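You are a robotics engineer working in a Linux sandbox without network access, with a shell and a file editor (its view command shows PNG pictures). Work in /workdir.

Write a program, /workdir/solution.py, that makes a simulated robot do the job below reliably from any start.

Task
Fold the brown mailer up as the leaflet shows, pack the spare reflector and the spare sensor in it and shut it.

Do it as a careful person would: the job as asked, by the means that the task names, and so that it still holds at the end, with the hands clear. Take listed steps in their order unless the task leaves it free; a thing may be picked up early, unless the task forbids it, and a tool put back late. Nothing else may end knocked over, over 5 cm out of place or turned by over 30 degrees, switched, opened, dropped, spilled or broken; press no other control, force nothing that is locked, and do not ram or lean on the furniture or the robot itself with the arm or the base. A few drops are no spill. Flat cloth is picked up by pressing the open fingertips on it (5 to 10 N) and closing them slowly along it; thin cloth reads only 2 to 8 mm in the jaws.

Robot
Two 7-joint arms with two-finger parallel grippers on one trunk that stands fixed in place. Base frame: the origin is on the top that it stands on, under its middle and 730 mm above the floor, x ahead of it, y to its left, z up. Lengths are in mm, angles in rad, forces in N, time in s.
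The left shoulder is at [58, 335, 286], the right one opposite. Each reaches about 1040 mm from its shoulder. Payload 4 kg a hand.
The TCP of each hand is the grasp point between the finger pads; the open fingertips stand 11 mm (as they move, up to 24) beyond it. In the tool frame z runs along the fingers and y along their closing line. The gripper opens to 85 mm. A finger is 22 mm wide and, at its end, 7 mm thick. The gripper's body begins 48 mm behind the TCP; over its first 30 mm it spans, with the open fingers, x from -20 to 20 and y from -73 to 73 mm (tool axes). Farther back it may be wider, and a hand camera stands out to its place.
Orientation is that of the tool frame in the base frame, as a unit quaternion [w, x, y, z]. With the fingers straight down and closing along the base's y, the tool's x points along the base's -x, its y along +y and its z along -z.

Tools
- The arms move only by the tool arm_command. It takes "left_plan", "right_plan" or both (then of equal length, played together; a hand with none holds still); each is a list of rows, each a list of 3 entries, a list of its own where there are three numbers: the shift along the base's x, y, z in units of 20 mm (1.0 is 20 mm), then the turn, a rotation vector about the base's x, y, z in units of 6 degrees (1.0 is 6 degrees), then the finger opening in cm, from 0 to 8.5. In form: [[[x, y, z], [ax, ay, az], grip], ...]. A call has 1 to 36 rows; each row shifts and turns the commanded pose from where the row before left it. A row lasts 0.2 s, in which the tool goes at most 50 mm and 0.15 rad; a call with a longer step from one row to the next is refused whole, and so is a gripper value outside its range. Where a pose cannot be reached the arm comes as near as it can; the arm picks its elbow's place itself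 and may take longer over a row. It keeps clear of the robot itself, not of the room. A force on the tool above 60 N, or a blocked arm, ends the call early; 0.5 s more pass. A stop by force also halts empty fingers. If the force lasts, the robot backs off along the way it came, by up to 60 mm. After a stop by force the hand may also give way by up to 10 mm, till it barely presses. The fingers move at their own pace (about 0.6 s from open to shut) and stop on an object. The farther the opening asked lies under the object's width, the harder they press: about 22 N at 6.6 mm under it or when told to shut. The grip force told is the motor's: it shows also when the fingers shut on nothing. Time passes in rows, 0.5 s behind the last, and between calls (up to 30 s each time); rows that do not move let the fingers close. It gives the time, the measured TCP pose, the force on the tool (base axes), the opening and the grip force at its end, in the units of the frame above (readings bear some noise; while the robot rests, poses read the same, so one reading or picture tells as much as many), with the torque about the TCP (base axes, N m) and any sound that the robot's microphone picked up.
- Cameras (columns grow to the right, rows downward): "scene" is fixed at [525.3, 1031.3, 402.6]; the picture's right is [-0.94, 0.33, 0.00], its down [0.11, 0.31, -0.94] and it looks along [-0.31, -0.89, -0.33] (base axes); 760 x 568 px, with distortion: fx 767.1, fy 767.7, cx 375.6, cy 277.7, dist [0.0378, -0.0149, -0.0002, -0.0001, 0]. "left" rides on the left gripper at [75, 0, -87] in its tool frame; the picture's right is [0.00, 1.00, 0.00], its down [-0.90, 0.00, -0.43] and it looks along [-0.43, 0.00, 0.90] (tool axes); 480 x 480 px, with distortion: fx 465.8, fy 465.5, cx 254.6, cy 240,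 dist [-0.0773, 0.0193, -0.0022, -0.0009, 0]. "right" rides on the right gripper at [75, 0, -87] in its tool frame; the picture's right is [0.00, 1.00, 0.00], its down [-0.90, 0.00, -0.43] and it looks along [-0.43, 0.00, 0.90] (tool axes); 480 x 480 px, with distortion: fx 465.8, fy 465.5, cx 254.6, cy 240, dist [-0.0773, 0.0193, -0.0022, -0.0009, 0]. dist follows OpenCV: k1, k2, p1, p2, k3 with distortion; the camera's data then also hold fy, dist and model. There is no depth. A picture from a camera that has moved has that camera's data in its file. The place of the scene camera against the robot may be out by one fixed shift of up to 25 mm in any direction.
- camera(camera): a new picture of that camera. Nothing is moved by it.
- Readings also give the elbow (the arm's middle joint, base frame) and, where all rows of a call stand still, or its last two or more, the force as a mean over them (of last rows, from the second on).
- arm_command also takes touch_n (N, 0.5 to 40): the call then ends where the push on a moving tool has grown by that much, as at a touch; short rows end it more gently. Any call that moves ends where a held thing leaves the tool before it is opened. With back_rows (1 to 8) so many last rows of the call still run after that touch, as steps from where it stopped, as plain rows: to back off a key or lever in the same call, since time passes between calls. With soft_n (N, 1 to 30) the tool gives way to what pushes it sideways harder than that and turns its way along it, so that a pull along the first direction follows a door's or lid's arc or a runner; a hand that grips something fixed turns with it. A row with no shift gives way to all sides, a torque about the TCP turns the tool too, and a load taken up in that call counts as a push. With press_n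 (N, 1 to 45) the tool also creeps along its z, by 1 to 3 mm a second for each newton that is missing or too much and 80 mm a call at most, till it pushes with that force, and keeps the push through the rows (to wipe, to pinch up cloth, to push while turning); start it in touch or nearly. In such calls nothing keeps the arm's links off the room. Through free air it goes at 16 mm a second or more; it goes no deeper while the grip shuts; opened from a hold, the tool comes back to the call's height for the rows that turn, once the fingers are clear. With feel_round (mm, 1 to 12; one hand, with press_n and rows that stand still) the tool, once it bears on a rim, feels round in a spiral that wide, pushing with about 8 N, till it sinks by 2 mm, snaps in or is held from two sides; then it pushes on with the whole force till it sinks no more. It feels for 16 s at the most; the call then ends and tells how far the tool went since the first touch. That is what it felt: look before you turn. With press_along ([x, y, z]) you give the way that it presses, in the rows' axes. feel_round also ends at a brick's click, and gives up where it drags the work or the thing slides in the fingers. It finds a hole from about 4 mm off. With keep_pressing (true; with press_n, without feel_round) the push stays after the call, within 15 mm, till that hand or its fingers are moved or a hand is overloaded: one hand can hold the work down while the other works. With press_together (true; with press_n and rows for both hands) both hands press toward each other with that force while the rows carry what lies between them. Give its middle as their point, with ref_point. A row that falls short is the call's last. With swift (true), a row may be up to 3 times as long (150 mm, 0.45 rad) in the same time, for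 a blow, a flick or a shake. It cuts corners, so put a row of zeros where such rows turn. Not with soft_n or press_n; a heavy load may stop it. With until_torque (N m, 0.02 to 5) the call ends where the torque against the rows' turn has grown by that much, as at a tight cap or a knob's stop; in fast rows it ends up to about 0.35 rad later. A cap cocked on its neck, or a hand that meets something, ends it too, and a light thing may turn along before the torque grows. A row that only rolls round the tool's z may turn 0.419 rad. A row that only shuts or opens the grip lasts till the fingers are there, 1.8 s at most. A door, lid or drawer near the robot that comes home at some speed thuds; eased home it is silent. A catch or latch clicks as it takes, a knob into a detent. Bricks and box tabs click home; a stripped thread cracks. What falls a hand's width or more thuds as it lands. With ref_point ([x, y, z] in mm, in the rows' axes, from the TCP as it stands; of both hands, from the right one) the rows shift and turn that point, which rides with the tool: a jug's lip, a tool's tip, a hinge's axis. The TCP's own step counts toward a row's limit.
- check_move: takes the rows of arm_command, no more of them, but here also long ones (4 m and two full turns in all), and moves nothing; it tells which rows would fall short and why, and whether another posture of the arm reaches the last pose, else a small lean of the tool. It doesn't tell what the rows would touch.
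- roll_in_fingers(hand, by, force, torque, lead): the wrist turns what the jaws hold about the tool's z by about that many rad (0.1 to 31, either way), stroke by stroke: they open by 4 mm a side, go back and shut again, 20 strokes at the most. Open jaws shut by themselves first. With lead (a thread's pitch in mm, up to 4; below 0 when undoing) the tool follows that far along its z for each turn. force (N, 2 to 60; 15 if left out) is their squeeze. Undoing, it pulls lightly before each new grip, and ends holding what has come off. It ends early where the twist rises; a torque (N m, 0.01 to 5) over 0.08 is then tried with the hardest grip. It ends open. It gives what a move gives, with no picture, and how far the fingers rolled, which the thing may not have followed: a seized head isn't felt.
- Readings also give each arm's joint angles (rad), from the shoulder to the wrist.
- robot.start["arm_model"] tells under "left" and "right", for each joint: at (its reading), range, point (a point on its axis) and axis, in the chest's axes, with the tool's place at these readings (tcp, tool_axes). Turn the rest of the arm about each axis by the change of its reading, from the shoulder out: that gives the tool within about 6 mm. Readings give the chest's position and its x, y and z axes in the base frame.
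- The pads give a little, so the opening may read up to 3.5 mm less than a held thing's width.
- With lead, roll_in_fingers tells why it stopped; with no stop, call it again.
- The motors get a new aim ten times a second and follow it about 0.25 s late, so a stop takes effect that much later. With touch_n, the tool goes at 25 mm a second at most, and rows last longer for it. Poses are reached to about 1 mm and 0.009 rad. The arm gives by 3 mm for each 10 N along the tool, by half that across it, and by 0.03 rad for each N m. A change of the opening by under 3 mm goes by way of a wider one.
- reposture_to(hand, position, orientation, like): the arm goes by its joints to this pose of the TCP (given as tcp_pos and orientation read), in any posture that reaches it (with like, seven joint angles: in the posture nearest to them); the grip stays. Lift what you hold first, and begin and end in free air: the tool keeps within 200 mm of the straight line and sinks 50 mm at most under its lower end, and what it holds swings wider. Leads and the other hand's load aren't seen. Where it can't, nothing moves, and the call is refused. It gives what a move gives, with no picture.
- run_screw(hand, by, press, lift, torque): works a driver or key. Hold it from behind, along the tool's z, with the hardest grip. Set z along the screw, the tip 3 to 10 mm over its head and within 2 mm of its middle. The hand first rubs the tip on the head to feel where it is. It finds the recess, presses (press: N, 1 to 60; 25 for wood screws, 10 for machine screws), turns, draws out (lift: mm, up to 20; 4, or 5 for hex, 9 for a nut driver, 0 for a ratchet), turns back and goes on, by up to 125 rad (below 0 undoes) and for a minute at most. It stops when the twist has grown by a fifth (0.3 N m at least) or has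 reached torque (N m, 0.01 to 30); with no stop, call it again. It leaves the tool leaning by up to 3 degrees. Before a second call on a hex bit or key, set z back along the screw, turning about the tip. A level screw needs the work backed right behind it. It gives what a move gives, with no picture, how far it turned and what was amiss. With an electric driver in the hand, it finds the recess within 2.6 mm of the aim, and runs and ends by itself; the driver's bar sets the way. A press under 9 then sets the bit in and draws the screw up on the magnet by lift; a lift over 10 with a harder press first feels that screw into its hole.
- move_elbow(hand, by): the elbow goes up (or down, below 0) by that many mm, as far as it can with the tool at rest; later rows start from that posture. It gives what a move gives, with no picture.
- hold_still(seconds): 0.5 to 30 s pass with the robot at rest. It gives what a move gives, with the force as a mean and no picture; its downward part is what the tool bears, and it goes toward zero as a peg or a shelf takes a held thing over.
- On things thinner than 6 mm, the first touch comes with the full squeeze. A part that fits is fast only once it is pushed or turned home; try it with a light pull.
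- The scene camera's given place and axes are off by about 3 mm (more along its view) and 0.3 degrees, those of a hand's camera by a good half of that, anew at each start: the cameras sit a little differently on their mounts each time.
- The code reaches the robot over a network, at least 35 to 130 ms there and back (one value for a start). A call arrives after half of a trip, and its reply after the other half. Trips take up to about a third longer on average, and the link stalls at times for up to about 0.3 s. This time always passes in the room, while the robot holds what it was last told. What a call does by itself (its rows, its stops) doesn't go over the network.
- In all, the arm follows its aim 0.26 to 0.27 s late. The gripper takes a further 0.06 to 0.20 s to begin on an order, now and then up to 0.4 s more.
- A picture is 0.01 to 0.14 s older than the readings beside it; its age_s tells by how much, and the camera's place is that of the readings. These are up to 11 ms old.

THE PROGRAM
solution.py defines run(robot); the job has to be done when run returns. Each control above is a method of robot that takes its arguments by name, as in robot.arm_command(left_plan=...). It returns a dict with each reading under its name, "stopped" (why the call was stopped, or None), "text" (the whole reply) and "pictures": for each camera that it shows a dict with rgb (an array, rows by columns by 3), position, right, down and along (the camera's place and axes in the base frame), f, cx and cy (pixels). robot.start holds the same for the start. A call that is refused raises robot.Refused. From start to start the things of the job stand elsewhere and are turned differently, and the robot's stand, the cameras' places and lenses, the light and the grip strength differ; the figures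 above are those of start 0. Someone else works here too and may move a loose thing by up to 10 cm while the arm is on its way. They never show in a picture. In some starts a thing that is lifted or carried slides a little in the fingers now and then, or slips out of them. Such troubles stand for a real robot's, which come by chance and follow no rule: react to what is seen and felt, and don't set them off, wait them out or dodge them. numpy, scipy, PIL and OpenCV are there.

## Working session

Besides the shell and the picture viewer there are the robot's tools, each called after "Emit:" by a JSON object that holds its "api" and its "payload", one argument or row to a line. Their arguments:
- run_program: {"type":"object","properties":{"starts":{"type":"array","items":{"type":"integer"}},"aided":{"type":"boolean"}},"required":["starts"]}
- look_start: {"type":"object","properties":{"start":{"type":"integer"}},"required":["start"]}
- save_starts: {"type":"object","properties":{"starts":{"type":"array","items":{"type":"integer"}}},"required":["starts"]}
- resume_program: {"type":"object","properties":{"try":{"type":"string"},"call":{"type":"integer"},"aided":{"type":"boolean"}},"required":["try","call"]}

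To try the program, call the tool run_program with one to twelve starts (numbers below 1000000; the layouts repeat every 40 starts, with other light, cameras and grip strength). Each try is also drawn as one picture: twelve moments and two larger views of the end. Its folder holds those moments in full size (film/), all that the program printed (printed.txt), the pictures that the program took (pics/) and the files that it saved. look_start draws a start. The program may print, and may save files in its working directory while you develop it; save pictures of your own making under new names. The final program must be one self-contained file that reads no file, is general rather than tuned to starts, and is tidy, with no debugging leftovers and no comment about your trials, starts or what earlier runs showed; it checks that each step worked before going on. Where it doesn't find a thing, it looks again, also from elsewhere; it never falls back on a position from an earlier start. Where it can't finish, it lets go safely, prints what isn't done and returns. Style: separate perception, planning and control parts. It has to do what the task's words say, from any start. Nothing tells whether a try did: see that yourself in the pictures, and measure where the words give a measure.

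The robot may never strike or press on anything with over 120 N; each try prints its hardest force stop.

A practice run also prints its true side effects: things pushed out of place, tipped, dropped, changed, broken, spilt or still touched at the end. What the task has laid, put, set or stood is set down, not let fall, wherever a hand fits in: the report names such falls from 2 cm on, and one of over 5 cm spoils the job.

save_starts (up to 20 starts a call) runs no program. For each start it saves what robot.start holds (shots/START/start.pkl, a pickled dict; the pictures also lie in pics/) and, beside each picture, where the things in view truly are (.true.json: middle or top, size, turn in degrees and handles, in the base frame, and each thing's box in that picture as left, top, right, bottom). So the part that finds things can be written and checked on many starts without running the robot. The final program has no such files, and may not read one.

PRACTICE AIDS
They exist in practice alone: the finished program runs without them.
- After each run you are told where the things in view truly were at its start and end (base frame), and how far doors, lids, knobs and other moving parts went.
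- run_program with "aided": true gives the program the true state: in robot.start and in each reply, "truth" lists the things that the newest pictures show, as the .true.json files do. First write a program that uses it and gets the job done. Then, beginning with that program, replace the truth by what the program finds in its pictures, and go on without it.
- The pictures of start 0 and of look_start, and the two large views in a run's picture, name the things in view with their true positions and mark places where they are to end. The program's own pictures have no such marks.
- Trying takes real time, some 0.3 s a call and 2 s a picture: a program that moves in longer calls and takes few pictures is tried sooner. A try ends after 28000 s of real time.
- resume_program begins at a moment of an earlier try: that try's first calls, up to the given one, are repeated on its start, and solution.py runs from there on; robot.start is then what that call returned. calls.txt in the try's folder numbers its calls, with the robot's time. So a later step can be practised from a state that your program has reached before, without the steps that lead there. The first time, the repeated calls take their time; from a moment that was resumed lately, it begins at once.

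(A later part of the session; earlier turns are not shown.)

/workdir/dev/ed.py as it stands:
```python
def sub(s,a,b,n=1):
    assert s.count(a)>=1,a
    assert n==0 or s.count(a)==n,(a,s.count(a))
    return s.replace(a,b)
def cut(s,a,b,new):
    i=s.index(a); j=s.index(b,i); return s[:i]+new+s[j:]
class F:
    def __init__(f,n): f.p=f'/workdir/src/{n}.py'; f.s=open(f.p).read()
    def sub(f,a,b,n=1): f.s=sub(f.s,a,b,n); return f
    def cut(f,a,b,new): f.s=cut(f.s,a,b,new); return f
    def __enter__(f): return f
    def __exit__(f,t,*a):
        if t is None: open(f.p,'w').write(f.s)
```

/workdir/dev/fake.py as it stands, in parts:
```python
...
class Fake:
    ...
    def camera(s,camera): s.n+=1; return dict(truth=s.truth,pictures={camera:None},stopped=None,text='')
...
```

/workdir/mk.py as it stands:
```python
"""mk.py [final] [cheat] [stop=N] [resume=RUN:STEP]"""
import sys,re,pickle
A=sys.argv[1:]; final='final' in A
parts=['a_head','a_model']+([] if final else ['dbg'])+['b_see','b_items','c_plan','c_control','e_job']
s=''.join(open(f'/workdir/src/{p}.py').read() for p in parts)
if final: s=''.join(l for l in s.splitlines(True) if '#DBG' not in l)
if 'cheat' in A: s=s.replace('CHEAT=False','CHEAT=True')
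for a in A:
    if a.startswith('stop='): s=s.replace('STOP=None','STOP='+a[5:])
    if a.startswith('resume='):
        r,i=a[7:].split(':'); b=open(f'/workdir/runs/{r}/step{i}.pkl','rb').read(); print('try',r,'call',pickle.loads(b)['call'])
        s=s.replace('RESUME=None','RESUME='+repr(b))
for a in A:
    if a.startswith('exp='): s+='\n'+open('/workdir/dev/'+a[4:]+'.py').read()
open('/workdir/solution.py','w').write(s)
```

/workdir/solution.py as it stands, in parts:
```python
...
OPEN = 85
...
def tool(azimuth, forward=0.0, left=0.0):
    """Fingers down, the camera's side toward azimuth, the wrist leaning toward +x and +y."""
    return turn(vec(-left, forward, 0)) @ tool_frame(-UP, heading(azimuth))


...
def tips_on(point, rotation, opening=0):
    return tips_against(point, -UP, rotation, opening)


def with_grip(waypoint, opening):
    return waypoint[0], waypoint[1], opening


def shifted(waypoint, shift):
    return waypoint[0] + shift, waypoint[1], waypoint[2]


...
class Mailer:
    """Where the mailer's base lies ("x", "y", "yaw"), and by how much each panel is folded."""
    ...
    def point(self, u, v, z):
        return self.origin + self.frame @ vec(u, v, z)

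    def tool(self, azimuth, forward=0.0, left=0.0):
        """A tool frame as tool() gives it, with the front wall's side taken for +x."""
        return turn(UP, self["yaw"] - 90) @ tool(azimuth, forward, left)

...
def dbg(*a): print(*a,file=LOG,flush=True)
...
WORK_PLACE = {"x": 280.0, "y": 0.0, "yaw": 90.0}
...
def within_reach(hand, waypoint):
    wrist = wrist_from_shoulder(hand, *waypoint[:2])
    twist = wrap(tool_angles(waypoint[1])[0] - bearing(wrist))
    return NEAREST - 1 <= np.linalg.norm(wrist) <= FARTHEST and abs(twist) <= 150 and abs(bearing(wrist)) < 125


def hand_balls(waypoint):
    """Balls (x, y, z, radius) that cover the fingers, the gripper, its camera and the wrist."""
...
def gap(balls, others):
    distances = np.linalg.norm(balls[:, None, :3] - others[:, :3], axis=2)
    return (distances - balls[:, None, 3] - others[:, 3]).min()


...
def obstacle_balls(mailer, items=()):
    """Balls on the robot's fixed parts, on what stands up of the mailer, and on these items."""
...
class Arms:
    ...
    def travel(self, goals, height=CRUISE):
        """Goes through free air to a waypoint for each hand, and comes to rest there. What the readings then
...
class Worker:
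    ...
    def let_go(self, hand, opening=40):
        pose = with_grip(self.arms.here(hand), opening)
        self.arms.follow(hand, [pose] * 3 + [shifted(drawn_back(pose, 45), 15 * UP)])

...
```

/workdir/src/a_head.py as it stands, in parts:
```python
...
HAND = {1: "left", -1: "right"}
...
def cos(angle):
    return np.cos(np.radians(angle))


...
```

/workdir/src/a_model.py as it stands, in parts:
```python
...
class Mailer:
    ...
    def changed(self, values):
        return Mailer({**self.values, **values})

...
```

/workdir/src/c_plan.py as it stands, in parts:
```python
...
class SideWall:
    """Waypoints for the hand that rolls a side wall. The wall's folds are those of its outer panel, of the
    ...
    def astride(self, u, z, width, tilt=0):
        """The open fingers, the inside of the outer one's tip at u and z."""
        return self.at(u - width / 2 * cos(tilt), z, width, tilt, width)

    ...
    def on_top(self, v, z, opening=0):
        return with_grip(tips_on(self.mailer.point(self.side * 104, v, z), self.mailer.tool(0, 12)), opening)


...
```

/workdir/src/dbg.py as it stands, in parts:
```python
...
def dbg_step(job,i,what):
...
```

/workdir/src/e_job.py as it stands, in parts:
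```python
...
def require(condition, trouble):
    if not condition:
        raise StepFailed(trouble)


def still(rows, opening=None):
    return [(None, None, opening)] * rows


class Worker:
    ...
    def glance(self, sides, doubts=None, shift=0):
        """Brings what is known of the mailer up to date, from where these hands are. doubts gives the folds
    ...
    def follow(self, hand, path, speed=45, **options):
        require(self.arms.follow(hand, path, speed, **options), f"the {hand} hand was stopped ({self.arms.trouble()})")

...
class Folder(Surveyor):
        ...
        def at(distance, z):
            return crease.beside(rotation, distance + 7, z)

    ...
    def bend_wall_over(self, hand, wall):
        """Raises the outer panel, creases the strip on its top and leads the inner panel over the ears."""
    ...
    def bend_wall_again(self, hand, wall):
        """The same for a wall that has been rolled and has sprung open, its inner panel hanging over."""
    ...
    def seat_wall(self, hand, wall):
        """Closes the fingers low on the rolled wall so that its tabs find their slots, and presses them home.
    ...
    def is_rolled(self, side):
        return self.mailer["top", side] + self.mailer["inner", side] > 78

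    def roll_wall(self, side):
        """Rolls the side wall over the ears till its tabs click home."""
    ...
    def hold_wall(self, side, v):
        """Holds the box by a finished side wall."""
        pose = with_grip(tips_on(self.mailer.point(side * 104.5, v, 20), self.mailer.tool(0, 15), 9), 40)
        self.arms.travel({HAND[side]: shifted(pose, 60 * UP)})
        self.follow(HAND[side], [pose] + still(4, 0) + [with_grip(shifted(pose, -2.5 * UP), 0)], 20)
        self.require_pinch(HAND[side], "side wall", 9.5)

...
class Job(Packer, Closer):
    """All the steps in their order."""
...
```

```bash
cd /workdir && cut -c1-150 runs/063_start14/log.txt
```

```text
SEEN#154 run:1787 mis=0.000 282.8,-3.1,87.9 rO=35 rT=30 rI=75 OFF x:283/285
#155 bend_wall_again:1574 l 265,190,58 g0 sw-130 | x=285 y=-3 yaw=88 F=88 B=90 rfe=85 rbe=88 rO=37 rT=28 rI=76 lfe=86 lbe=92 lI=30 
#156 bend_wall_again:1575 l 264,125,81 g0 sw-109 | rfe=89 rO=88 
#157 bend_wall_again:1578 l 263,102,91 e0,1,11 F-4,6,31 g0 sw-132 | rbe=90 rO=90 rT=88 
#158 bend_wall_again:1579 l 266,168,127 g0 sw-125 | rO=51 rT=44 rI=73 
#159 bend_wall_again:1580 l 261,123,48 g85 sw-138 | rfe=87 
#160 bend_wall_again:1582 l 260,71,83 g85 sw-105 | rfe=89 rO=88 
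#161 bend_wall_again:1584 l 260,77,84 g74 sw-106 | 
#162 bend_wall_again:1584 l 261,82,85 g65 sw-104 | y=-5 
#163 bend_wall_again:1584 l 262,88,87 g54 sw-106 | 
#164 bend_wall_again:1584 l 263,94,87 g46 sw-105 | rO=87 
#165 bend_wall_again:1584 l 262,86,80 g45 sw-129 | rO=89 
#166 seat_wall:1591 l 262,85,53 g45 sw-134 | rT=51 rI=88 
#167 seat_wall:1591 l 263,87,40 g39 sw-132 | rT=55 rI=95 
#168 seat_wall:1591 l 262,87,32 F0,3,2 g40 sw-133 | rO=90 rT=53 rI=99 
#169 seat_wall:1591 l 264,91,32 g30 sw-130 | rT=57 rI=104 lbe=94 
#170 seat_wall:1591 l 265,96,33 g21 sw-133 | x=287 yaw=86 rT=60 rI=109 
#171 seat_wall:1591 l 264,99,34 g16 sw-135 | rT=62 rI=112 
#172 seat_wall:1592 l 264,101,34 g10 sw-133 | rT=65 rI=115 
#173 seat_wall:1593 l 266,100,37 e2,-1,3 F0,3,4 g11 sw-139 | tilt1 
#174 seat_wall:1594 l 265,102,34 g25 sw-134 | rT=63 rI=109 
#175 seat_wall:1595 l 281,100,104 g0 sw-127 | rfe=86 rO=52 rT=43 rI=75 
#176 seat_wall:1597 l 282,100,93 g0 sw-128 | 
#177 seat_wall:1598 l 282,99,91 e0,-2,7 F-3,0,20 g0 sw-131 | rI=76 
#178 seat_wall:1601 l 283,101,103 g0 sw-130 | 
#179 seat_wall:1597 l 323,99,93 g0 sw-135 | 
#180 seat_wall:1598 l 323,98,91 e1,-1,7 F-2,0,17 g0 sw-134 | 
#181 seat_wall:1601 l 321,99,104 g0 sw-129 | 
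#182 seat_wall:1597 l 257,102,94 g0 sw-125 | 
#183 seat_wall:1598 l 257,101,91 e0,-1,7 F-3,4,16 g0 sw-127 | 
#184 seat_wall:1601 l 258,102,104 g0 sw-122 | 
#185 roll_wall:1619 l 373,143,250 g85 sw-122 | 
SEEN#186 roll_wall:1619 mis=0.001 284.6,-3.7,87.0 rO=51 rT=36 rI=75 OFF rT:36/43
#187 bend_wall_again:1574 l 272,191,56 g0 sw-143 | 
#188 bend_wall_again:1575 l 269,124,81 g0 sw-129 | rfe=89 rO=88 
#189 bend_wall_again:1578 l 268,101,92 e1,1,11 F-3,8,28 g0 sw-152 | rO=90 rT=88 rI=75 
#190 bend_wall_again:1579 l 271,168,126 g0 sw-145 | rO=52 rT=46 rI=72 
#191 bend_wall_again:1580 l 265,122,48 g85 sw-153 | rfe=87 
#192 bend_wall_again:1582 l 262,70,82 F0,2,-1 g85 sw-122 | rfe=90 rO=89 
#193 bend_wall_again:1584 l 264,76,85 g74 sw-123 | 
#194 bend_wall_again:1584 l 265,81,86 g65 sw-124 | 
#195 bend_wall_again:1584 l 266,87,87 g54 sw-124 | y=-7 
#196 bend_wall_again:1584 l 266,91,88 g46 sw-122 | 
#197 bend_wall_again:1584 l 267,84,80 g44 sw-146 | 
#198 seat_wall:1591 l 266,85,52 g44 sw-150 | rT=54 rI=87 
#199 seat_wall:1591 l 266,87,41 g39 sw-150 | rT=57 rI=94 
#200 seat_wall:1591 l 266,86,32 F0,2,2 g41 sw-147 | 
#201 seat_wall:1591 l 267,91,32 g30 sw-149 | rT=59 rI=103 
#202 seat_wall:1591 l 268,95,33 g20 sw-152 | x=289 rT=62 rI=108 
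#203 seat_wall:1591 l 268,98,35 g14 sw-152 | rT=64 rI=112 
#204 seat_wall:1592 l 268,101,34 g10 sw-152 | rI=114 
#205 seat_wall:1593 l 269,99,38 e2,-1,4 F0,2,4 g11 sw-157 | rT=67 tilt1 
#206 seat_wall:1594 l 268,101,34 g24 sw-150 | rT=65 rI=107 
#207 seat_wall:1595 l 286,99,105 g0 sw-144 | rfe=87 rO=52 rT=44 rI=74 
#208 seat_wall:1597 l 285,99,94 g0 sw-144 | 
#209 seat_wall:1598 l 286,98,91 e1,-2,7 F-4,0,18 g0 sw-140 | 
#210 seat_wall:1601 l 286,99,105 g0 sw-146 | 
#211 seat_wall:1597 l 326,99,94 g0 sw-148 | 
#212 seat_wall:1598 l 326,97,91 e1,-1,7 F-2,1,15 g0 sw-148 | rfe=90 
#213 seat_wall:1601 l 326,97,104 g0 sw-149 | rfe=87 
#214 seat_wall:1597 l 261,100,94 g0 sw-142 | 
#215 seat_wall:1598 l 261,100,91 e1,-1,7 F-1,1,16 g0 sw-142 | 
#216 seat_wall:1601 l 260,102,105 g0 sw-141 | y=-5 
#217 roll_wall:1619 l 378,143,250 g86 sw-129 | 
SEEN#218 roll_wall:1619 mis=0.001 285.9,-5.4,85.9 rO=52 rT=27 rI=84 OFF x:286/288 rT:27/45 rI:84/75 lbe:87/94
#219 bend_wall_again:1574 l 278,188,58 g0 sw-151 | 
#220 bend_wall_again:1575 l 272,122,81 F1,2,0 g0 sw-140 | x=287 rfe=89 rO=88 
#221 bend_wall_again:1578 l 271,97,91 e1,-2,11 F-2,3,28 g0 sw-160 | rO=90 rT=90 
#222 bend_wall_again:1579 l 275,164,126 g0 sw-151 | rO=52 rT=47 rI=70 
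#223 bend_wall_again:1580 l 268,121,47 g85 sw-165 | rfe=87 
#224 bend_wall_again:1582 l 266,68,84 g85 sw-138 | x=289 rfe=90 rO=90 
#225 bend_wall_again:1584 l 267,75,85 g74 sw-133 | y=-8 
#226 bend_wall_again:1584 l 268,80,86 g65 sw-136 | rO=88 lbe=95 
#227 bend_wall_again:1584 l 268,86,87 g54 sw-132 | 
#228 bend_wall_again:1584 l 268,89,87 g46 sw-136 | 
#229 bend_wall_again:1584 l 269,82,80 g44 sw-156 | rO=90 
#230 seat_wall:1591 l 268,82,53 g45 sw-156 | rT=54 rI=84 
#231 seat_wall:1591 l 270,85,41 g40 sw-160 | rT=58 rI=92 
#232 seat_wall:1591 l 270,85,32 F1,1,2 g40 sw-158 | rI=94 
#233 seat_wall:1591 l 271,89,32 g30 sw-164 | yaw=84 rT=60 rI=101 
#234 seat_wall:1591 l 271,94,34 g20 sw-163 | rT=64 rI=106 
#235 seat_wall:1591 l 271,97,35 g14 sw-162 | rT=66 rI=110 
#236 seat_wall:1592 l 271,99,35 g10 sw-164 | rI=113 
#237 seat_wall:1593 l 272,97,36 F0,5,3 g11 sw-166 | rT=68 tilt1 
#238 seat_wall:1594 l 270,98,34 g24 sw-160 | rT=66 rI=106 
#239 seat_wall:1595 l 287,97,104 g0 sw-152 | x=291 rfe=86 rO=52 rT=45 rI=72 
#240 seat_wall:1597 l 288,98,93 g0 sw-156 | 
#241 seat_wall:1598 l 288,96,91 e0,-3,7 F-2,0,18 g0 sw-160 | rfe=88 
#242 seat_wall:1601 l 289,98,105 g0 sw-155 | rfe=87 
#243 seat_wall:1597 l 328,95,94 g0 sw-163 | 
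#244 seat_wall:1598 l 327,94,90 e-1,-2,7 F-4,0,15 g0 sw-166 | 
#245 seat_wall:1601 l 328,94,105 g0 sw-160 | 
#246 seat_wall:1597 l 263,99,94 g0 sw-155 | 
#247 seat_wall:1598 l 263,98,91 e0,-2,7 F-4,2,20 g0 sw-154 | rI=74 
#248 seat_wall:1601 l 264,99,104 g0 sw-154 | 
#249 roll_wall:1619 l 380,138,250 g85 sw-143 | 
SEEN#250 roll_wall:1619 mis=0.000 288.0,-6.5,85.1 rO=51 rT=36 rI=78 OFF x:288/290 rT:36/46 lbe:87/95
```

```bash
cd /workdir && cat > dev/x_again2.py <<'EOF'
def run(robot):
    job = Job(robot)
    aim, grip = job.arms.aim, job.arms.grip
    dbg_step(job, 0, '')
    job.arms.aim, job.arms.grip = aim, {'left':85,'right':0}
    NCALL[0] = 153
    job.mailer = job.mailer.changed({("outer", 1): 42, ("top", 1): 32, ("inner", 1): 75, 'back': 88, 'front': 87, 'x':284,'y':-2,'yaw':89})
    job.glance([1], {(n, 1): job.mailer[n, 1] for n in ("outer", "top", "inner")}, 8)
    wall=SideWall(job.mailer,1); self=job; hand='left'
    job.bend_wall_again(hand,wall)
    for width, z in ((44, 28), (40, 16), (30, 16), (22, 16), (15, 16)):
        self.follow(hand, [wall.astride(110, z, width)], 4)
    self.follow(hand, [wall.at(104.5, 17, width=9)] * 3, 3)
    for z,t in ((14,0),(11,0),(8,0),(6,0),(6,3),(6,6)):
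        self.follow(hand, [wall.at(104.5+t/6, z, tilt=t, width=9)]*2, 2)
    self.follow(hand, [wall.at(104.5, 7, width=9)] + still(3, 24), 3)
    self.follow(hand, [wall.on_top(10, 78, 24)] + still(3, 0), 20)
    self.follow(hand, [wall.on_top(10, 68)], 20)
    self.follow(hand, [wall.on_top(10, 58)] * 3, 2)
EOF
python3 mk.py resume=060_start14:6 exp=x_again2
```

```text
try 060_start14 call 96
```

Emit:
{"api": "resume_program", "payload": {
  "try": "060_start14",
  "call": 153,
  "aided": true
}}

```text
start 14: the program ran to its end; ended at 461 s after 28 calls; force stops 0; side effects: mailer left back ear is still touched; mailer right inner is still touched; picture: runs/064_start14/film.png
truly, at the start (base frame, mm): brown mailer middle [279.0, 33.0, 2.0], turned 102.0 degrees; spare reflector middle [207.0, 354.0, 9.0], turned 82.0 degrees; brown mailer inside top [275.0, 32.0, 3.0], turned 102.0 degrees; spare sensor middle [159.0, -261.0, 11.0], turned 146.0 degrees; brown mailer left front ear middle [401.0, -79.0, 2.0], turned to -0.0 degrees (shut 90.0, open 0.0); brown mailer right front ear middle [346.0, 185.0, 2.0], turned to -0.0 degrees (shut 90.0, open 0.0); brown mailer left wall top middle [315.0, -138.0, 2.0], turned to 0.0 degrees (shut 90.0, open 0.0); brown mailer left outer wall middle [307.0, -104.0, 2.0], turned to 0.0 degrees (shut 90.0, open 0.0); brown mailer left inner wall middle [321.0, -172.0, 2.0], turned to 0.0 degrees (shut 90.0, open 0.0); brown mailer front wall middle [375.0, 53.0, 2.0], turned to 0.0 degrees (shut 90.0, open 0.0); brown mailer right outer wall middle [251.0, 170.0, 2.0], turned to 0.0 degrees (shut 90.0, open 0.0); brown mailer right wall top middle [244.0, 204.0, 2.0], turned to 0.0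 degrees (shut 90.0, open 0.0); brown mailer right inner wall middle [237.0, 238.0, 2.0], turned to 0.0 degrees (shut 90.0, open 0.0); brown mailer left back ear middle [212.0, -118.0, 2.0], turned to 0.0 degrees (shut 90.0, open 0.0); brown mailer right back ear middle [157.0, 146.0, 2.0], turned to 0.0 degrees (shut 90.0, open 0.0); brown mailer back wall middle [183.0, 13.0, 2.0], turned to -0.0 degrees (shut 90.0, open 0.0)
truly, at the end (base frame, mm): brown mailer middle [288.0, -5.0, 2.0], turned 86.0 degrees; spare reflector middle [207.0, 354.0, 9.0], turned 82.0 degrees; brown mailer inside top [284.0, -5.0, 3.0], turned 86.0 degrees; spare sensor middle [187.0, -313.0, 11.0], turned 148.0 degrees; brown mailer left back ear middle [244.0, -105.0, 32.0], turned to 93.7 degrees (shut 90.0, open 0.0); brown mailer right inner wall middle [296.0, 111.0, 62.0], turned to 76.3 degrees (shut 90.0, open 0.0); brown mailer right wall top middle [298.0, 142.0, 55.0], turned to 43.4 degrees (shut 90.0, open 0.0); brown mailer left outer wall middle [279.0, -144.0, 2.0], turned to 0.6 degrees (shut 90.0, open 0.0); brown mailer left front ear middle [319.0, -114.0, 34.0], turned to 85.9 degrees (shut 90.0, open 0.0); brown mailer right back ear middle [258.0, 103.0, 32.0], turned to 89.0 degrees (shut 90.0, open 0.0); brown mailer right outer wall middle [296.0, 123.0, 26.0], turned to 52.0 degrees (shut 90.0, open 0.0); brown mailer right lid wing middle [228.0, 120.0, 131.0], turned to -1.2 degrees (shut 90.0, open 0.0); brown mailer right front ear middle [333.0, 98.0, 34.0], turned to 88.1 degrees (shut 90.0, open 0.0); brown mailer left wall top middle [276.0, -179.0, 2.0], turned to 0.8 degrees (shut 90.0, open 0.0); brown mailer left lid wing middle [212.0, -121.0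, 131.0], turned to 0.2 degrees (shut 90.0, open 0.0); brown mailer left inner wall middle [274.0, -209.0, 18.0], turned to 29.5 degrees (shut 90.0, open 0.0)
truly, parts that move: brown mailer left front ear turns from 90 (shut) to 0 (open) degrees: -0 at the start, -0 to 86 on the way, 85.9 at the end; brown mailer right front ear turns from 90 (shut) to 0 (open) degrees: -0 at the start, -0 to 90.1 on the way, 88.1 at the end; brown mailer left wall top turns from 90 (shut) to 0 (open) degrees: 0 at the start, 0 to 0.8 on the way, 0.8 at the end; brown mailer left outer wall turns from 90 (shut) to 0 (open) degrees: 0 at the start, 0 to 0.6 on the way, 0.6 at the end; brown mailer left inner wall turns from 90 (shut) to 0 (open) degrees: 0 at the start, 0 to 29.5 on the way, 29.5 at the end; brown mailer front wall turns from 90 (shut) to 0 (open) degrees: 0 at the start, 0 to 87.5 on the way, 87.5 at the end; brown mailer right outer wall turns from 90 (shut) to 0 (open) degrees: 0 at the start, 0 to 90.4 on the way, 52 at the end; brown mailer right wall top turns from 90 (shut) to 0 (open) degrees: 0 at the start, 0 to 87.7 on the way, 43.4 at the end
```

```bash
cd /workdir && cut -c1-150 runs/064_start14/log.txt | tail -18
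```

```text
#164 bend_wall_again:1584 l 263,94,87 g46 sw-107 | rO=86 
#165 bend_wall_again:1584 l 263,86,80 g44 sw-129 | rO=89 
#166 run:1791 l 263,85,53 g44 sw-132 | rT=51 rI=88 
#167 run:1791 l 263,87,40 g40 sw-133 | rT=55 rI=96 lbe=94 
#168 run:1791 l 262,92,42 g29 sw-131 | rT=57 rI=102 
#169 run:1791 l 265,95,43 g22 sw-135 | x=287 yaw=86 rT=60 rI=106 
#170 run:1791 l 264,99,43 g15 sw-134 | rI=113 
#171 run:1792 l 264,101,44 g10 sw-132 | rO=90 rT=63 rI=117 
#172 run:1794 l 265,101,42 F-1,2,6 g10 sw-134 | 
#173 run:1794 l 265,101,42 e1,-1,5 F-1,3,14 g10 sw-133 | 
#174 run:1794 l 265,101,42 e1,-1,8 F-2,3,22 g10 sw-134 | 
#175 run:1794 l 265,101,42 e1,-1,10 F-4,4,27 g10 sw-132 | 
#176 run:1794 l 265,100,42 e1,-1,9 F-3,7,24 g10 sw-137 | 
#177 run:1794 l 265,100,42 e1,-1,8 F-2,6,19 g12 sw-138 | rT=65 rI=115 
#178 run:1795 l 266,101,34 g24 sw-131 | rT=63 rI=110 
#179 run:1796 l 283,101,104 g0 sw-126 | rfe=86 rO=52 rT=42 rI=75 
#180 run:1797 l 282,102,93 g0 sw-132 | 
#181 run:1798 l 282,100,91 e0,-1,7 F-4,-1,18 g0 sw-130 | rfe=88 
```

```bash
cd /workdir && cat > dev/x_again2.py <<'EOF'
def run(robot):
    job = Job(robot)
    aim, grip = job.arms.aim, job.arms.grip
    dbg_step(job, 0, '')
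    job.arms.aim, job.arms.grip = aim, {'left':85,'right':0}
    NCALL[0] = 153
    job.mailer = job.mailer.changed({("outer", 1): 42, ("top", 1): 32, ("inner", 1): 75, 'back': 88, 'front': 87, 'x':284,'y':-2,'yaw':89})
    job.glance([1], {(n, 1): job.mailer[n, 1] for n in ("outer", "top", "inner")}, 8)
    SideWall.V=-15
    wall=SideWall(job.mailer,1); self=job; hand='left'; side=1; other='right'; m=job.mailer
    self.arms.travel({hand: wall.astride(168, 34, OPEN)})
    raising = ((155, 34, OPEN, 0), (141, 42, OPEN, -6), (126, 50, OPEN, -12), (110, 55, OPEN, -18))
    self.follow(hand, [wall.astride(*state) for state in raising], 6)
    for width, tilt in ((74, -18), (64, -18), (54, -18), (46, -18), (44, 0)):
        self.follow(hand, [wall.astride(110, 55, width, tilt)], 5, spin=4)
    for width, z in ((44, 28), (40, 16), (40, 6), (30, 6), (22, 7), (15, 8)):
        self.follow(hand, [wall.astride(110, z, width)], 4)
    hold=with_grip(tips_on(m.point(side*104.5,-25,8), m.tool(0,36), 9), 11)
    self.follow(hand, [hold]+still(3), 4, spin=4)
    self.let_go(other)
    def press(z): return tips_on(m.point(side*102,35,z), m.tool(0,8,-side*30))
    dbg('gap',gap(hand_balls(hold),hand_balls(press(60))),gap(hand_balls(press(60)),obstacle_balls(m.changed({("outer", 1): 90, ("top", 1): 90, ("inner", 1): 90}))))
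    self.arms.travel({other: shifted(press(85),-side*60*m.u)})
    self.follow(other,[press(85),press(72)],15)
    for z in (66,62,58,54): self.follow(other,[press(z)]*2,2)
    for c in ('scene',): self.arms.robot.camera(camera=c)
    self.follow(other,[press(85),shifted(press(85),-side*60*m.u)],15)
    self.let_go(hand,24)
EOF
python3 mk.py resume=060_start14:6 exp=x_again2; python3 - <<'EOF'
import sys; sys.path.insert(0,'/workdir')
import os; os.chdir('/tmp')
from solution import *
m=Mailer({**WORK_PLACE,'back':88,'front':88,('outer',1):90,('top',1):90,('inner',1):90,('front ear',1):90,('back ear',1):90,('front ear',-1):90,('back ear',-1):90})
side=1
ob=obstacle_balls(m)
for hv,hl in ((-25,36),(-35,30),(-40,36)):
  hold=with_grip(tips_on(m.point(side*104.5,hv,8), m.tool(0,hl), 9), 11)
  for v,az,f,l in ((35,0,8,30),(25,0,8,30),(35,0,0,40),(30,-90,5,30),(35,-90,5,25),(20,-90,5,35)):
    p=tips_on(m.point(side*102,v,62), m.tool(az,f,-side*l))
    hb=hand_balls(p)
    print(hv,hl,v,az,f,l,'hands %.0f'%gap(hand_balls(hold),hb),'box %.0f'%gap(hb[hb[:,2]>100],ob),within_reach('right',p),within_reach('left',hold), 'holdbox %.0f'%gap(hand_balls(hold)[2:4],ob))
EOF
```

```text
try 060_start14 call 96
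-25 36 35 0 8 30 hands 16 box -5 True True holdbox -12
-25 36 25 0 8 30 hands 11 box 4 True True holdbox -12
-25 36 35 0 0 40 hands 39 box -13 True True holdbox -12
-25 36 30 -90 5 30 hands 25 box -7 True True holdbox -12
-25 36 35 -90 5 25 hands 22 box -6 True True holdbox -12
-25 36 20 -90 5 35 hands 26 box -4 True True holdbox -12
-35 30 35 0 8 30 hands 12 box -5 True True holdbox -12
-35 30 25 0 8 30 hands 7 box 4 True True holdbox -12
-35 30 35 0 0 40 hands 36 box -13 True True holdbox -12
-35 30 30 -90 5 30 hands 23 box -7 True True holdbox -12
-35 30 35 -90 5 25 hands 20 box -6 True True holdbox -12
-35 30 20 -90 5 35 hands 23 box -4 True True holdbox -12
-40 36 35 0 8 30 hands 24 box -5 True True holdbox -7
-40 36 25 0 8 30 hands 18 box 4 True True holdbox -7
-40 36 35 0 0 40 hands 48 box -13 True True holdbox -7
-40 36 30 -90 5 30 hands 33 box -7 True True holdbox -7
-40 36 35 -90 5 25 hands 32 box -6 True True holdbox -7
-40 36 20 -90 5 35 hands 33 box -4 True True holdbox -7
```

```bash
cd /tmp && python3 - <<'EOF'
import sys; sys.path.insert(0,'/workdir')
from solution import *
m=Mailer({**WORK_PLACE,'back':88,'front':88,('outer',1):90,('top',1):90,('inner',1):90,('front ear',1):90,('back ear',1):90,('front ear',-1):90,('back ear',-1):90})
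side=1
ob=obstacle_balls(m); fr=ob[(ob[:,0]>340)&(ob[:,3]==3)]
R=[]
for hv,hl,ho in product((0,-8,-15),(20,25,30),(0,6)):
  hold=with_grip(tips_on(m.point(side*104.5,hv,8), m.tool(0,hl,ho), 9), 11)
  g0=gap(hand_balls(hold),fr)
  for v,az,f,l in product((20,30,40),(0,-90),(5,10,15),(30,40,48)):
    p=tips_on(m.point(side*102,v,62), m.tool(az,f,-side*l))
    hb=hand_balls(p)
    a,b=gap(hand_balls(hold),hb),gap(hb[hb[:,2]>100],ob)
    R.append((min(a,b+3,g0+3),hv,hl,ho,v,az,f,l,a,b,g0))
for r in sorted(R)[::-1][:12]: print(np.round(r))
EOF
```

```text
[19.  0. 25.  6. 20.  0. 15. 48. 19. 21. 21.]
[18.  0. 30.  6. 20.  0. 15. 48. 18. 21. 16.]
[18.  0. 30.  6. 20.  0. 15. 40. 18. 21. 16.]
[17. -8. 20.  6. 20.  0. 15. 48. 17. 21. 20.]
[17. -8. 25.  6. 20.  0. 15. 48. 17. 21. 14.]
[ 17. -15.  20.   6.  20.   0.  15.  48.  17.  21.  14.]
[16.  0. 30.  0. 20.  0. 15. 48. 16. 21. 18.]
[16. -8. 25.  6. 20.  0. 15. 40. 16. 21. 14.]
[ 15. -15.  20.   6.  20.   0.  15.  40.  15.  21.  14.]
[15.  0. 25.  6. 20.  0. 15. 40. 15. 21. 21.]
[14.  0. 25.  6. 30.  0. 15. 48. 16. 11. 21.]
[14.  0. 20.  6. 30.  0. 15. 48. 18. 11. 27.]
```

```bash
cd /workdir && sed -i 's/SideWall.V=-15/SideWall.V=5/; s/m.point(side\*104.5,-25,8), m.tool(0,36)/m.point(side*104.5,0,8), m.tool(0,28)/; s/m.point(side\*102,35,z), m.tool(0,8,-side\*30)/m.point(side*107,24,z), m.tool(0,15,-side*40)/' dev/x_again2.py && python3 mk.py resume=060_start14:6 exp=x_again2
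```

```text
try 060_start14 call 96
```

Emit:
{"api": "resume_program", "payload": {
  "try": "060_start14",
  "call": 153,
  "aided": true
}}

```text
start 14: the program ran to its end; ended at 449 s after 27 calls; force stops 0; side effects: mailer right side is still touched; mailer right roll is still touched; mailer right inner is still touched; picture: runs/065_start14/film.png
truly, at the start (base frame, mm): brown mailer middle [279.0, 33.0, 2.0], turned 102.0 degrees; spare reflector middle [207.0, 354.0, 9.0], turned 82.0 degrees; brown mailer inside top [275.0, 32.0, 3.0], turned 102.0 degrees; spare sensor middle [159.0, -261.0, 11.0], turned 146.0 degrees; brown mailer left front ear middle [401.0, -79.0, 2.0], turned to -0.0 degrees (shut 90.0, open 0.0); brown mailer right front ear middle [346.0, 185.0, 2.0], turned to -0.0 degrees (shut 90.0, open 0.0); brown mailer left wall top middle [315.0, -138.0, 2.0], turned to 0.0 degrees (shut 90.0, open 0.0); brown mailer left outer wall middle [307.0, -104.0, 2.0], turned to 0.0 degrees (shut 90.0, open 0.0); brown mailer left inner wall middle [321.0, -172.0, 2.0], turned to 0.0 degrees (shut 90.0, open 0.0); brown mailer front wall middle [375.0, 53.0, 2.0], turned to 0.0 degrees (shut 90.0, open 0.0); brown mailer right outer wall middle [251.0, 170.0, 2.0], turned to 0.0 degrees (shut 90.0, open 0.0); brown mailer right wall top middle [244.0, 204.0, 2.0], turned to 0.0 degrees (shut 90.0, open 0.0); brown mailer right inner wall middle [237.0, 238.0, 2.0], turned to 0.0 degrees (shut 90.0, open 0.0); brown mailer left back ear middle [212.0, -118.0, 2.0], turned to 0.0 degrees (shut 90.0, open 0.0); brown mailer right back ear middle [157.0, 146.0, 2.0], turned to 0.0 degrees (shut 90.0, open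 0.0); brown mailer back wall middle [183.0, 13.0, 2.0], turned to -0.0 degrees (shut 90.0, open 0.0)
truly, at the end (base frame, mm): brown mailer middle [312.0, 7.0, 37.0], turned 85.0 degrees; spare reflector middle [207.0, 354.0, 9.0], turned 82.0 degrees; brown mailer inside top [308.0, 7.0, 38.0], turned 85.0 degrees; spare sensor middle [187.0, -313.0, 11.0], turned 148.0 degrees; brown mailer right inner wall middle [316.0, 94.0, 90.0], turned to 117.0 degrees (shut 90.0, open 0.0); brown mailer right outer wall middle [318.0, 108.0, 86.0], turned to 89.8 degrees (shut 90.0, open 0.0); brown mailer right wall top middle [313.0, 101.0, 118.0], turned to 45.8 degrees (shut 90.0, open 0.0); brown mailer right front ear middle [355.0, 101.0, 90.0], turned to 89.6 degrees (shut 90.0, open 0.0); brown mailer right back ear middle [277.0, 110.0, 82.0], turned to 89.6 degrees (shut 90.0, open 0.0); brown mailer back wall middle [238.0, 10.0, 59.0], turned to 82.2 degrees (shut 90.0, open 0.0); brown mailer lid middle [211.0, -3.0, 150.0], turned to -0.5 degrees (shut 90.0, open 0.0); brown mailer right lid wing middle [221.0, 116.0, 171.0], turned to -1.2 degrees (shut 90.0, open 0.0); brown mailer front wall middle [375.0, -6.0, 76.0], turned to 86.4 degrees (shut 90.0, open 0.0); brown mailer left back ear middle [257.0, -97.0, 48.0], turned to 89.1 degrees (shut 90.0, open 0.0); brown mailer tuck flap middle [185.0, -15.0, 239.0], turned to -0.0 degrees (shut 90.0, open 0.0); brown mailer left front ear middle [336.0, -108.0, 56.0], turned to 85.8 degrees (shut 90.0, open 0.0)
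truly, parts that move: brown mailer left front ear turns from 90 (shut) to 0 (open) degrees: -0 at the start, -0 to 86 on the way, 85.8 at the end; brown mailer right front ear turns from 90 (shut) to 0 (open) degrees: -0 at the start, -0 to 90 on the way, 89.6 at the end; brown mailer left wall top turns from 90 (shut) to 0 (open) degrees: 0 at the start, 0 to 0.8 on the way, 0.8 at the end; brown mailer left outer wall turns from 90 (shut) to 0 (open) degrees: 0 at the start, 0 to 0.7 on the way, 0.5 at the end; brown mailer left inner wall turns from 90 (shut) to 0 (open) degrees: 0 at the start, 0 to 29.5 on the way, 29.5 at the end; brown mailer front wall turns from 90 (shut) to 0 (open) degrees: 0 at the start, 0 to 87.5 on the way, 86.4 at the end; brown mailer right outer wall turns from 90 (shut) to 0 (open) degrees: 0 at the start, 0 to 90.4 on the way, 89.8 at the end; brown mailer right wall top turns from 90 (shut) to 0 (open) degrees: 0 at the start, 0 to 60.5 on the way, 45.8 at the end
```

```bash
cd /workdir && cut -c1-190 runs/065_start14/log.txt | tail -24
```

```text
#157 run:1794 l 285,76,85 g74 sw-89 | y=-5 rO=87 
#158 run:1794 l 285,82,86 g65 sw-91 | 
#159 run:1794 l 286,87,86 F0,2,0 g54 sw-91 | 
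#160 run:1794 l 287,90,86 g46 sw-89 | 
#161 run:1794 l 287,84,79 g45 sw-110 | yaw=86 rT=31 rI=84 lbe=94 
#162 run:1796 l 287,84,51 g45 sw-115 | rT=37 rI=103 
#163 run:1796 l 287,86,40 g41 sw-117 | rI=110 
#164 run:1796 l 288,87,32 g41 sw-117 | rO=89 
#165 run:1796 l 287,91,32 g28 sw-114 | rT=39 rI=121 
#166 run:1796 l 288,95,33 g20 sw-119 | x=287 rbe=90 rT=42 rI=127 tilt1 
#167 run:1796 l 289,98,34 g16 sw-116 | rT=50 rI=123 stopped in row 1 (left hand): the held thing left the tool; the commanded pose is now the measured one
#168 run:1796 l 288,99,34 g16 sw-116 | 
#169 run:1798 l 296,101,34 g12 sw-114 | x=289 rT=55 stopped in row 6 (left hand): the held thing left the tool; the commanded pose is now the measured one
#170 run:1798 l 298,100,35 g12 sw-113 | 
#171 let_go:1199 r 280,-105,99 g40 | x=291 y=-3 rI=121 lbe=89 
gap 4.716357460661371 -0.29248759080288345
#172 run:1802 r 268,33,110 e3,4,0 g0 sw169 | 
#173 run:1803 r 268,90,96 g0 sw185 | 
#174 run:1804 r 268,90,92 F-2,2,3 g0 sw192 | x=293 
#175 run:1804 r 268,90,90 e0,1,4 F-2,2,8 g0 sw198 | 
#176 run:1804 r 268,91,89 e0,2,6 F-1,1,14 g0 sw201 | B=83 rT=59 rI=119 
#177 run:1804 r 268,91,88 e0,2,10 F-2,-1,22 g0 sw206 | 
#178 run:1806 r 266,29,109 g0 sw179 | yaw=88 
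#179 let_go:1199 l 321,100,89 g25 sw-106 | x=312 y=7 yaw=85 rT=46 rI=117 tilt12 
```

```bash
cd /workdir && sed -i 's/m.tool(0,28), 9), 11)/m.tool(0,28), 9), 5)/; s/for z in (66,62,58,54)/for z in (66,60,55,51,48)/; s/self.let_go(hand,24)/pass/; s/m.point(side\*107,24,z)/m.point(side*106,24,z)/' dev/x_again2.py && python3 mk.py resume=060_start14:6 exp=x_again2
```

```text
try 060_start14 call 96
```

Emit:
{"api": "resume_program", "payload": {
  "try": "060_start14",
  "call": 153,
  "aided": true
}}

```text
start 14: the program ran to its end; ended at 449 s after 25 calls; force stops 0; side effects: mailer right side is still touched; mailer right roll is still touched; mailer right inner is still touched; picture: runs/066_start14/film.png
truly, at the start (base frame, mm): brown mailer middle [279.0, 33.0, 2.0], turned 102.0 degrees; spare reflector middle [207.0, 354.0, 9.0], turned 82.0 degrees; brown mailer inside top [275.0, 32.0, 3.0], turned 102.0 degrees; spare sensor middle [159.0, -261.0, 11.0], turned 146.0 degrees; brown mailer left front ear middle [401.0, -79.0, 2.0], turned to -0.0 degrees (shut 90.0, open 0.0); brown mailer right front ear middle [346.0, 185.0, 2.0], turned to -0.0 degrees (shut 90.0, open 0.0); brown mailer left wall top middle [315.0, -138.0, 2.0], turned to 0.0 degrees (shut 90.0, open 0.0); brown mailer left outer wall middle [307.0, -104.0, 2.0], turned to 0.0 degrees (shut 90.0, open 0.0); brown mailer left inner wall middle [321.0, -172.0, 2.0], turned to 0.0 degrees (shut 90.0, open 0.0); brown mailer front wall middle [375.0, 53.0, 2.0], turned to 0.0 degrees (shut 90.0, open 0.0); brown mailer right outer wall middle [251.0, 170.0, 2.0], turned to 0.0 degrees (shut 90.0, open 0.0); brown mailer right wall top middle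 [244.0, 204.0, 2.0], turned to 0.0 degrees (shut 90.0, open 0.0); brown mailer right inner wall middle [237.0, 238.0, 2.0], turned to 0.0 degrees (shut 90.0, open 0.0); brown mailer left back ear middle [212.0, -118.0, 2.0], turned to 0.0 degrees (shut 90.0, open 0.0); brown mailer right back ear middle [157.0, 146.0, 2.0], turned to 0.0 degrees (shut 90.0, open 0.0); brown mailer back wall middle [183.0, 13.0, 2.0], turned to -0.0 degrees (shut 90.0, open 0.0)
truly, at the end (base frame, mm): brown mailer middle [294.0, -5.0, 3.0], turned 88.0 degrees; spare reflector middle [207.0, 354.0, 9.0], turned 82.0 degrees; brown mailer inside top [290.0, -5.0, 5.0], turned 88.0 degrees; spare sensor middle [187.0, -313.0, 11.0], turned 148.0 degrees; brown mailer right outer wall middle [299.0, 102.0, 36.0], turned to 90.3 degrees (shut 90.0, open 0.0); brown mailer right inner wall middle [299.0, 96.0, 39.0], turned to 118.2 degrees (shut 90.0, open 0.0); brown mailer right wall top middle [299.0, 99.0, 69.0], turned to 61.4 degrees (shut 90.0, open 0.0); brown mailer right back ear middle [260.0, 101.0, 36.0], turned to 89.9 degrees (shut 90.0, open 0.0); brown mailer right front ear middle [337.0, 97.0, 36.0], turned to 89.9 degrees (shut 90.0, open 0.0); brown mailer lid middle [220.0, -3.0, 131.0], turned to -0.9 degrees (shut 90.0, open 0.0); brown mailer back wall middle [226.0, -3.0, 35.0], turned to 86.5 degrees (shut 90.0, open 0.0); brown mailer right lid wing middle [225.0, 117.0, 134.0], turned to -1.2 degrees (shut 90.0, open 0.0); brown mailer front wall middle [363.0, -9.0, 34.0], turned to 86.4 degrees (shut 90.0, open 0.0); brown mailer tuck flap middle [214.0, -4.0, 224.0], turned to -0.0 degrees (shut 90.0, open 0.0); brown mailer left back ear middle [251.0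, -109.0, 35.0], turned to 89.3 degrees (shut 90.0, open 0.0); brown mailer left lid wing middle [215.0, -124.0, 132.0], turned to 0.2 degrees (shut 90.0, open 0.0)
truly, parts that move: brown mailer left front ear turns from 90 (shut) to 0 (open) degrees: -0 at the start, -0 to 86 on the way, 85.9 at the end; brown mailer right front ear turns from 90 (shut) to 0 (open) degrees: -0 at the start, -0 to 90 on the way, 89.9 at the end; brown mailer left wall top turns from 90 (shut) to 0 (open) degrees: 0 at the start, 0 to 0.8 on the way, 0.8 at the end; brown mailer left outer wall turns from 90 (shut) to 0 (open) degrees: 0 at the start, 0 to 0.9 on the way, 0.8 at the end; brown mailer left inner wall turns from 90 (shut) to 0 (open) degrees: 0 at the start, 0 to 29.5 on the way, 29.5 at the end; brown mailer front wall turns from 90 (shut) to 0 (open) degrees: 0 at the start, 0 to 87.5 on the way, 86.4 at the end; brown mailer right outer wall turns from 90 (shut) to 0 (open) degrees: 0 at the start, 0 to 90.4 on the way, 90.3 at the end; brown mailer right wall top turns from 90 (shut) to 0 (open) degrees: 0 at the start, 0 to 62.3 on the way, 61.4 at the end
```

```bash
cd /workdir && cut -c1-190 runs/066_start14/log.txt | tail -13; ls runs/066_start14/pics
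```

```text
#166 run:1796 l 288,95,33 g20 sw-113 | x=287 rbe=90 rT=42 rI=127 
#167 run:1796 l 288,99,34 g15 sw-118 | rT=49 rI=124 tilt1 
#168 run:1798 l 296,99,33 F-3,1,-1 g10 sw-116 | x=290 rT=59 rI=120 tilt1 
#169 let_go:1199 r 279,-106,98 g40 | x=292 lbe=89 tilt1 
gap 5.669528961965611 0.2710318860142582
#170 run:1802 r 265,27,109 g0 sw175 | tilt1 
#171 run:1803 r 268,90,96 F-2,0,1 g0 sw182 | x=294 tilt1 
#172 run:1804 r 267,90,92 F-4,1,5 g0 sw189 | tilt1 
#173 run:1804 r 266,91,89 e-2,3,5 F-5,0,14 g0 sw196 | tilt1 
#174 run:1804 r 266,91,88 e-2,3,8 F-5,-1,20 g0 sw204 | rT=61 rI=119 
#175 run:1804 r 266,91,87 e-2,3,12 F-4,0,28 g0 sw207 | 
#176 run:1804 r 266,91,87 e-2,3,15 F-5,-3,36 g0 sw207 | 
#177 run:1806 r 266,29,108 g0 sw174 | yaw=88 B=86 tilt1 
193_left.json
193_left.png
217_scene.json
217_scene.png
```

```bash
cd /workdir && for s in 27 28 33 37; do grep -E "roll_wall:15(53|54|55|56|61)" runs/057_start$s/log.txt | cut -c1-100 | sed -n '5,10p'; echo; done
```

```text
#150 roll_wall:1553 l 257,100,34 F0,-1,3 g23 sw-104 | rT=82 rI=84 
#151 roll_wall:1553 l 257,104,34 g15 sw-106 | rT=77 rI=102 
#152 roll_wall:1554 l 258,106,34 F1,2,0 g9 sw-104 | 
#153 roll_wall:1555 l 258,104,36 F4,4,5 g11 sw-108 | rT=80 tilt1  heard: click, click
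#154 roll_wall:1556 l 257,106,33 g24 sw-109 | rI=99 
#155 roll_wall:1561 l 276,106,104 g0 sw-102 | 

#147 roll_wall:1553 l 259,96,34 F2,2,2 g30 sw-103 | rbe=91 rT=96 rI=64 
#148 roll_wall:1553 l 259,99,35 g24 sw-108 | rT=84 rI=81 
#149 roll_wall:1553 l 258,103,36 F0,3,0 g17 sw-103 | rT=73 rI=99 
#150 roll_wall:1554 l 259,106,36 g10 sw-103 | rI=107 
#151 roll_wall:1555 l 260,104,37 F2,4,4 g11 sw-111 | x=279 rT=80 rI=101  heard: click, click
#152 roll_wall:1556 l 259,104,34 g24 sw-102 | x=281 

#144 roll_wall:1553 l 258,96,32 g29 sw-103 | rT=93 rI=68 
#145 roll_wall:1553 l 258,99,33 g24 sw-107 | rT=82 rI=84 
#146 roll_wall:1553 l 258,103,34 g14 sw-106 | x=279 rT=70 rI=109 stopped in row 1 (left hand): the h
#147 roll_wall:1553 l 257,104,35 g14 sw-103 | 
#148 roll_wall:1554 l 257,106,35 g9 sw-106 | 
#149 roll_wall:1555 l 258,104,37 e1,0,3 F2,3,4 g10 sw-112 | y=0 rT=73 rI=107 tilt1 

#150 roll_wall:1553 l 258,94,33 F2,2,4 g30 sw-105 | y=-1 rT=98 rI=62 
#151 roll_wall:1553 l 258,98,34 g26 sw-105 | y=1 rT=86 rI=78 
#152 roll_wall:1553 l 257,101,35 g19 sw-104 | rT=77 rI=93 
#153 roll_wall:1554 l 258,104,36 F1,2,3 g10 sw-107 | rT=70 rI=110 
#154 roll_wall:1555 l 259,103,36 F2,4,3 g11 sw-114 | rT=77 rI=103 
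#155 roll_wall:1556 l 257,104,33 g24 sw-102 | rI=101 
```

```bash
cd /workdir && cat > /tmp/e5.py <<'EOF'
import sys; sys.path.insert(0,'dev')
from ed import F
with F('e_job') as f:
    f.cut('    def bend_wall_again(self, hand, wall):','    def seat_wall(self, hand, wall):','')
    f.cut('    def is_rolled(self, side):','    def hold_wall(self, side, v):','''    def roll_wall(self, side):
        wall = SideWall(self.mailer, side)
        self.bend_wall_over(HAND[side], wall)
        if not self.seat_wall(HAND[side], wall):
            raise DeadEnd("the side wall did not click home")
        self.mailer = self.mailer.changed({(panel, side): 90 for panel in ("outer", "top", "inner")})

''')
    f.sub('''        require(not self.is_rolled(1), "the half-rolled side wall is in the way of the back ear")
''','')
    f.sub('''        raise StepFailed


class Surveyor''','''        raise DeadEnd(f"{tries} attempts failed")


class Surveyor''')
    f.sub('''        except StepFailed:
            print(f"Not done: {what}, and all that comes after it.")''','''        except DeadEnd as trouble:
            print(f"Not done: {what} ({trouble}), and all that comes after it.")''')
with F('c_control') as f:
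    f.sub('''    """A step did not come out as it should."""
''','''    """A step did not come out as it should."""


class DeadEnd(Exception):
    """Trying the step again will not help."""
''')
with F('c_plan') as f:
    f.sub('''    def astride(self, u, z, width, tilt=0):
        """The open fingers, the inside of the outer one's tip at u and z."""
        return self.at(u - width / 2 * cos(tilt), z, width, tilt, width)
''','''    def astride(self, z, width):
        """The fingers open by that width, the outer one on the upright wall."""
        return self.at(110 - width / 2, z, width, width=width)
''')
with F('e_job') as f:
    f.sub('wall.astride(110, z, width)','wall.astride(z, width)')
EOF
python3 /tmp/e5.py; python3 mk.py
python3 - <<'EOF'
import json,glob
for s in (3,9):
    print(s, sorted(glob.glob(f'/workdir/shots/{s}/pics/*')), sorted(glob.glob(f'/workdir/runs/040_start{s}/pics/*.png')))
EOF
cat dev/sheet.py
```

```text
3 ['/workdir/shots/3/pics/000_left.json', '/workdir/shots/3/pics/000_left.png', '/workdir/shots/3/pics/000_left.true.json', '/workdir/shots/3/pics/000_right.json', '/workdir/shots/3/pics/000_right.png', '/workdir/shots/3/pics/000_right.true.json', '/workdir/shots/3/pics/000_scene.json', '/workdir/shots/3/pics/000_scene.png', '/workdir/shots/3/pics/000_scene.true.json'] ['/workdir/runs/040_start3/pics/000_left.png', '/workdir/runs/040_start3/pics/000_right.png', '/workdir/runs/040_start3/pics/000_scene.png', '/workdir/runs/040_start3/pics/004_left.png', '/workdir/runs/040_start3/pics/005_right.png', '/workdir/runs/040_start3/pics/008_left.png', '/workdir/runs/040_start3/pics/009_right.png', '/workdir/runs/040_start3/pics/011_left.png', '/workdir/runs/040_start3/pics/012_right.png', '/workdir/runs/040_start3/pics/017_right.png', '/workdir/runs/040_start3/pics/020_right.png',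 '/workdir/runs/040_start3/pics/025_left.png', '/workdir/runs/040_start3/pics/027_left.png']
9 ['/workdir/shots/9/pics/000_left.json', '/workdir/shots/9/pics/000_left.png', '/workdir/shots/9/pics/000_left.true.json', '/workdir/shots/9/pics/000_right.json', '/workdir/shots/9/pics/000_right.png', '/workdir/shots/9/pics/000_right.true.json', '/workdir/shots/9/pics/000_scene.json', '/workdir/shots/9/pics/000_scene.png', '/workdir/shots/9/pics/000_scene.true.json'] ['/workdir/runs/040_start9/pics/000_left.png', '/workdir/runs/040_start9/pics/000_right.png', '/workdir/runs/040_start9/pics/000_scene.png', '/workdir/runs/040_start9/pics/004_left.png', '/workdir/runs/040_start9/pics/005_right.png', '/workdir/runs/040_start9/pics/008_left.png', '/workdir/runs/040_start9/pics/009_right.png', '/workdir/runs/040_start9/pics/011_left.png', '/workdir/runs/040_start9/pics/012_right.png', '/workdir/runs/040_start9/pics/017_right.png', '/workdir/runs/040_start9/pics/020_right.png', '/workdir/runs/040_start9/pics/025_left.png', '/workdir/runs/040_start9/pics/028_left.png']
import sys,glob,cv2,numpy as np
def sheet(files,out,cols=4,size=360):
    ims=[]
    for f in files:
        im=cv2.imread(f) if isinstance(f,str) else f
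        h,w=im.shape[:2]; k=size/max(h,w); im=cv2.resize(im,(int(w*k),int(h*k)),interpolation=cv2.INTER_AREA)
        c=np.zeros((size,size,3),np.uint8); c[:im.shape[0],:im.shape[1]]=im
        if isinstance(f,str): cv2.putText(c,f.split('/')[-1][:-4],(3,14),0,0.45,(0,255,255),1)
        ims.append(c)
    while len(ims)%cols: ims.append(ims[0]*0)
    cv2.imwrite(out,np.vstack([np.hstack(ims[i:i+cols]) for i in range(0,len(ims),cols)]))
if __name__=='__main__':
    sheet(sys.argv[3:],'/workdir/pics/a.png',int(sys.argv[1]),int(sys.argv[2]))
```

Emit:
{"api": "look_start", "payload": {
  "start": 3
}}

```text
clock: 0.0
left_tcp_pos: [467.3, 418.6, 235.7]
left_orientation: [0.001, 0.0, 1.0, 0.001]
left_contact_force: [0.1, 0.3, -0.3]
left_wrist_torque: [0.0, 0.01, -0.01]
left_opening: 85.3
left_finger_force: 0.0
left_joint angles: [0.408, 0.407, 0.878, 1.726, -0.337, 1.166, -2.576]
left_elbow: [216.9, 268.1, 670.6]
right_tcp_pos: [375.5, 25.9, 253.1]
right_orientation: [0.0, 0.0, 1.0, 0.0]
right_contact_force: [-0.5, 0.9, 0.1]
right_wrist_torque: [0.01, -0.02, 0.01]
right_opening: 85.3
right_finger_force: 0.1
right_joint angles: [0.848, 0.438, 0.009, 1.47, -0.003, 1.234, 2.302]
right_elbow: [179.9, -201.4, 668.3]
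chest position: [0.1, -0.1, 285.7]
chest axes: [[1.0, 0.0, 0.0], [0.0, 1.0, 0.0], [0.0, 0.0, 1.0]]
pictures: runs/067_start3/pics/000_scene.png, runs/067_start3/pics/000_right.png, runs/067_start3/pics/000_left.png
```

Emit:
{"api": "look_start", "payload": {
  "start": 9
}}

```text
clock: 0.0
left_tcp_pos: [543.3, -15.5, 306.0]
left_orientation: [0.0, 0.0, 1.0, 0.0]
left_contact_force: [0.0, 0.7, 0.4]
left_wrist_torque: [-0.03, -0.01, 0.02]
left_opening: 85.0
left_finger_force: 0.0
left_joint angles: [0.539, 0.74, -0.213, 0.787, 0.143, 1.625, 2.45]
left_elbow: [303.1, 189.6, 594.1]
right_tcp_pos: [62.5, -677.0, 319.4]
right_orientation: [0.0, 0.0, 1.0, 0.0]
right_contact_force: [0.8, -0.7, -0.4]
right_wrist_torque: [-0.01, 0.0, 0.05]
right_opening: 85.2
right_finger_force: 0.0
right_joint angles: [-1.419, 0.096, 0.166, 1.717, -0.016, 1.328, -1.553]
right_elbow: [62.0, -372.7, 704.6]
chest position: [0.1, -0.2, 285.8]
chest axes: [[1.0, 0.0, 0.0], [0.0, 1.0, 0.0], [0.0, 0.0, 1.0]]
head pan, tilt: [-0.368, 1.201]
pictures: runs/068_start9/pics/000_scene.png, runs/068_start9/pics/000_right.png, runs/068_start9/pics/000_left.png
```

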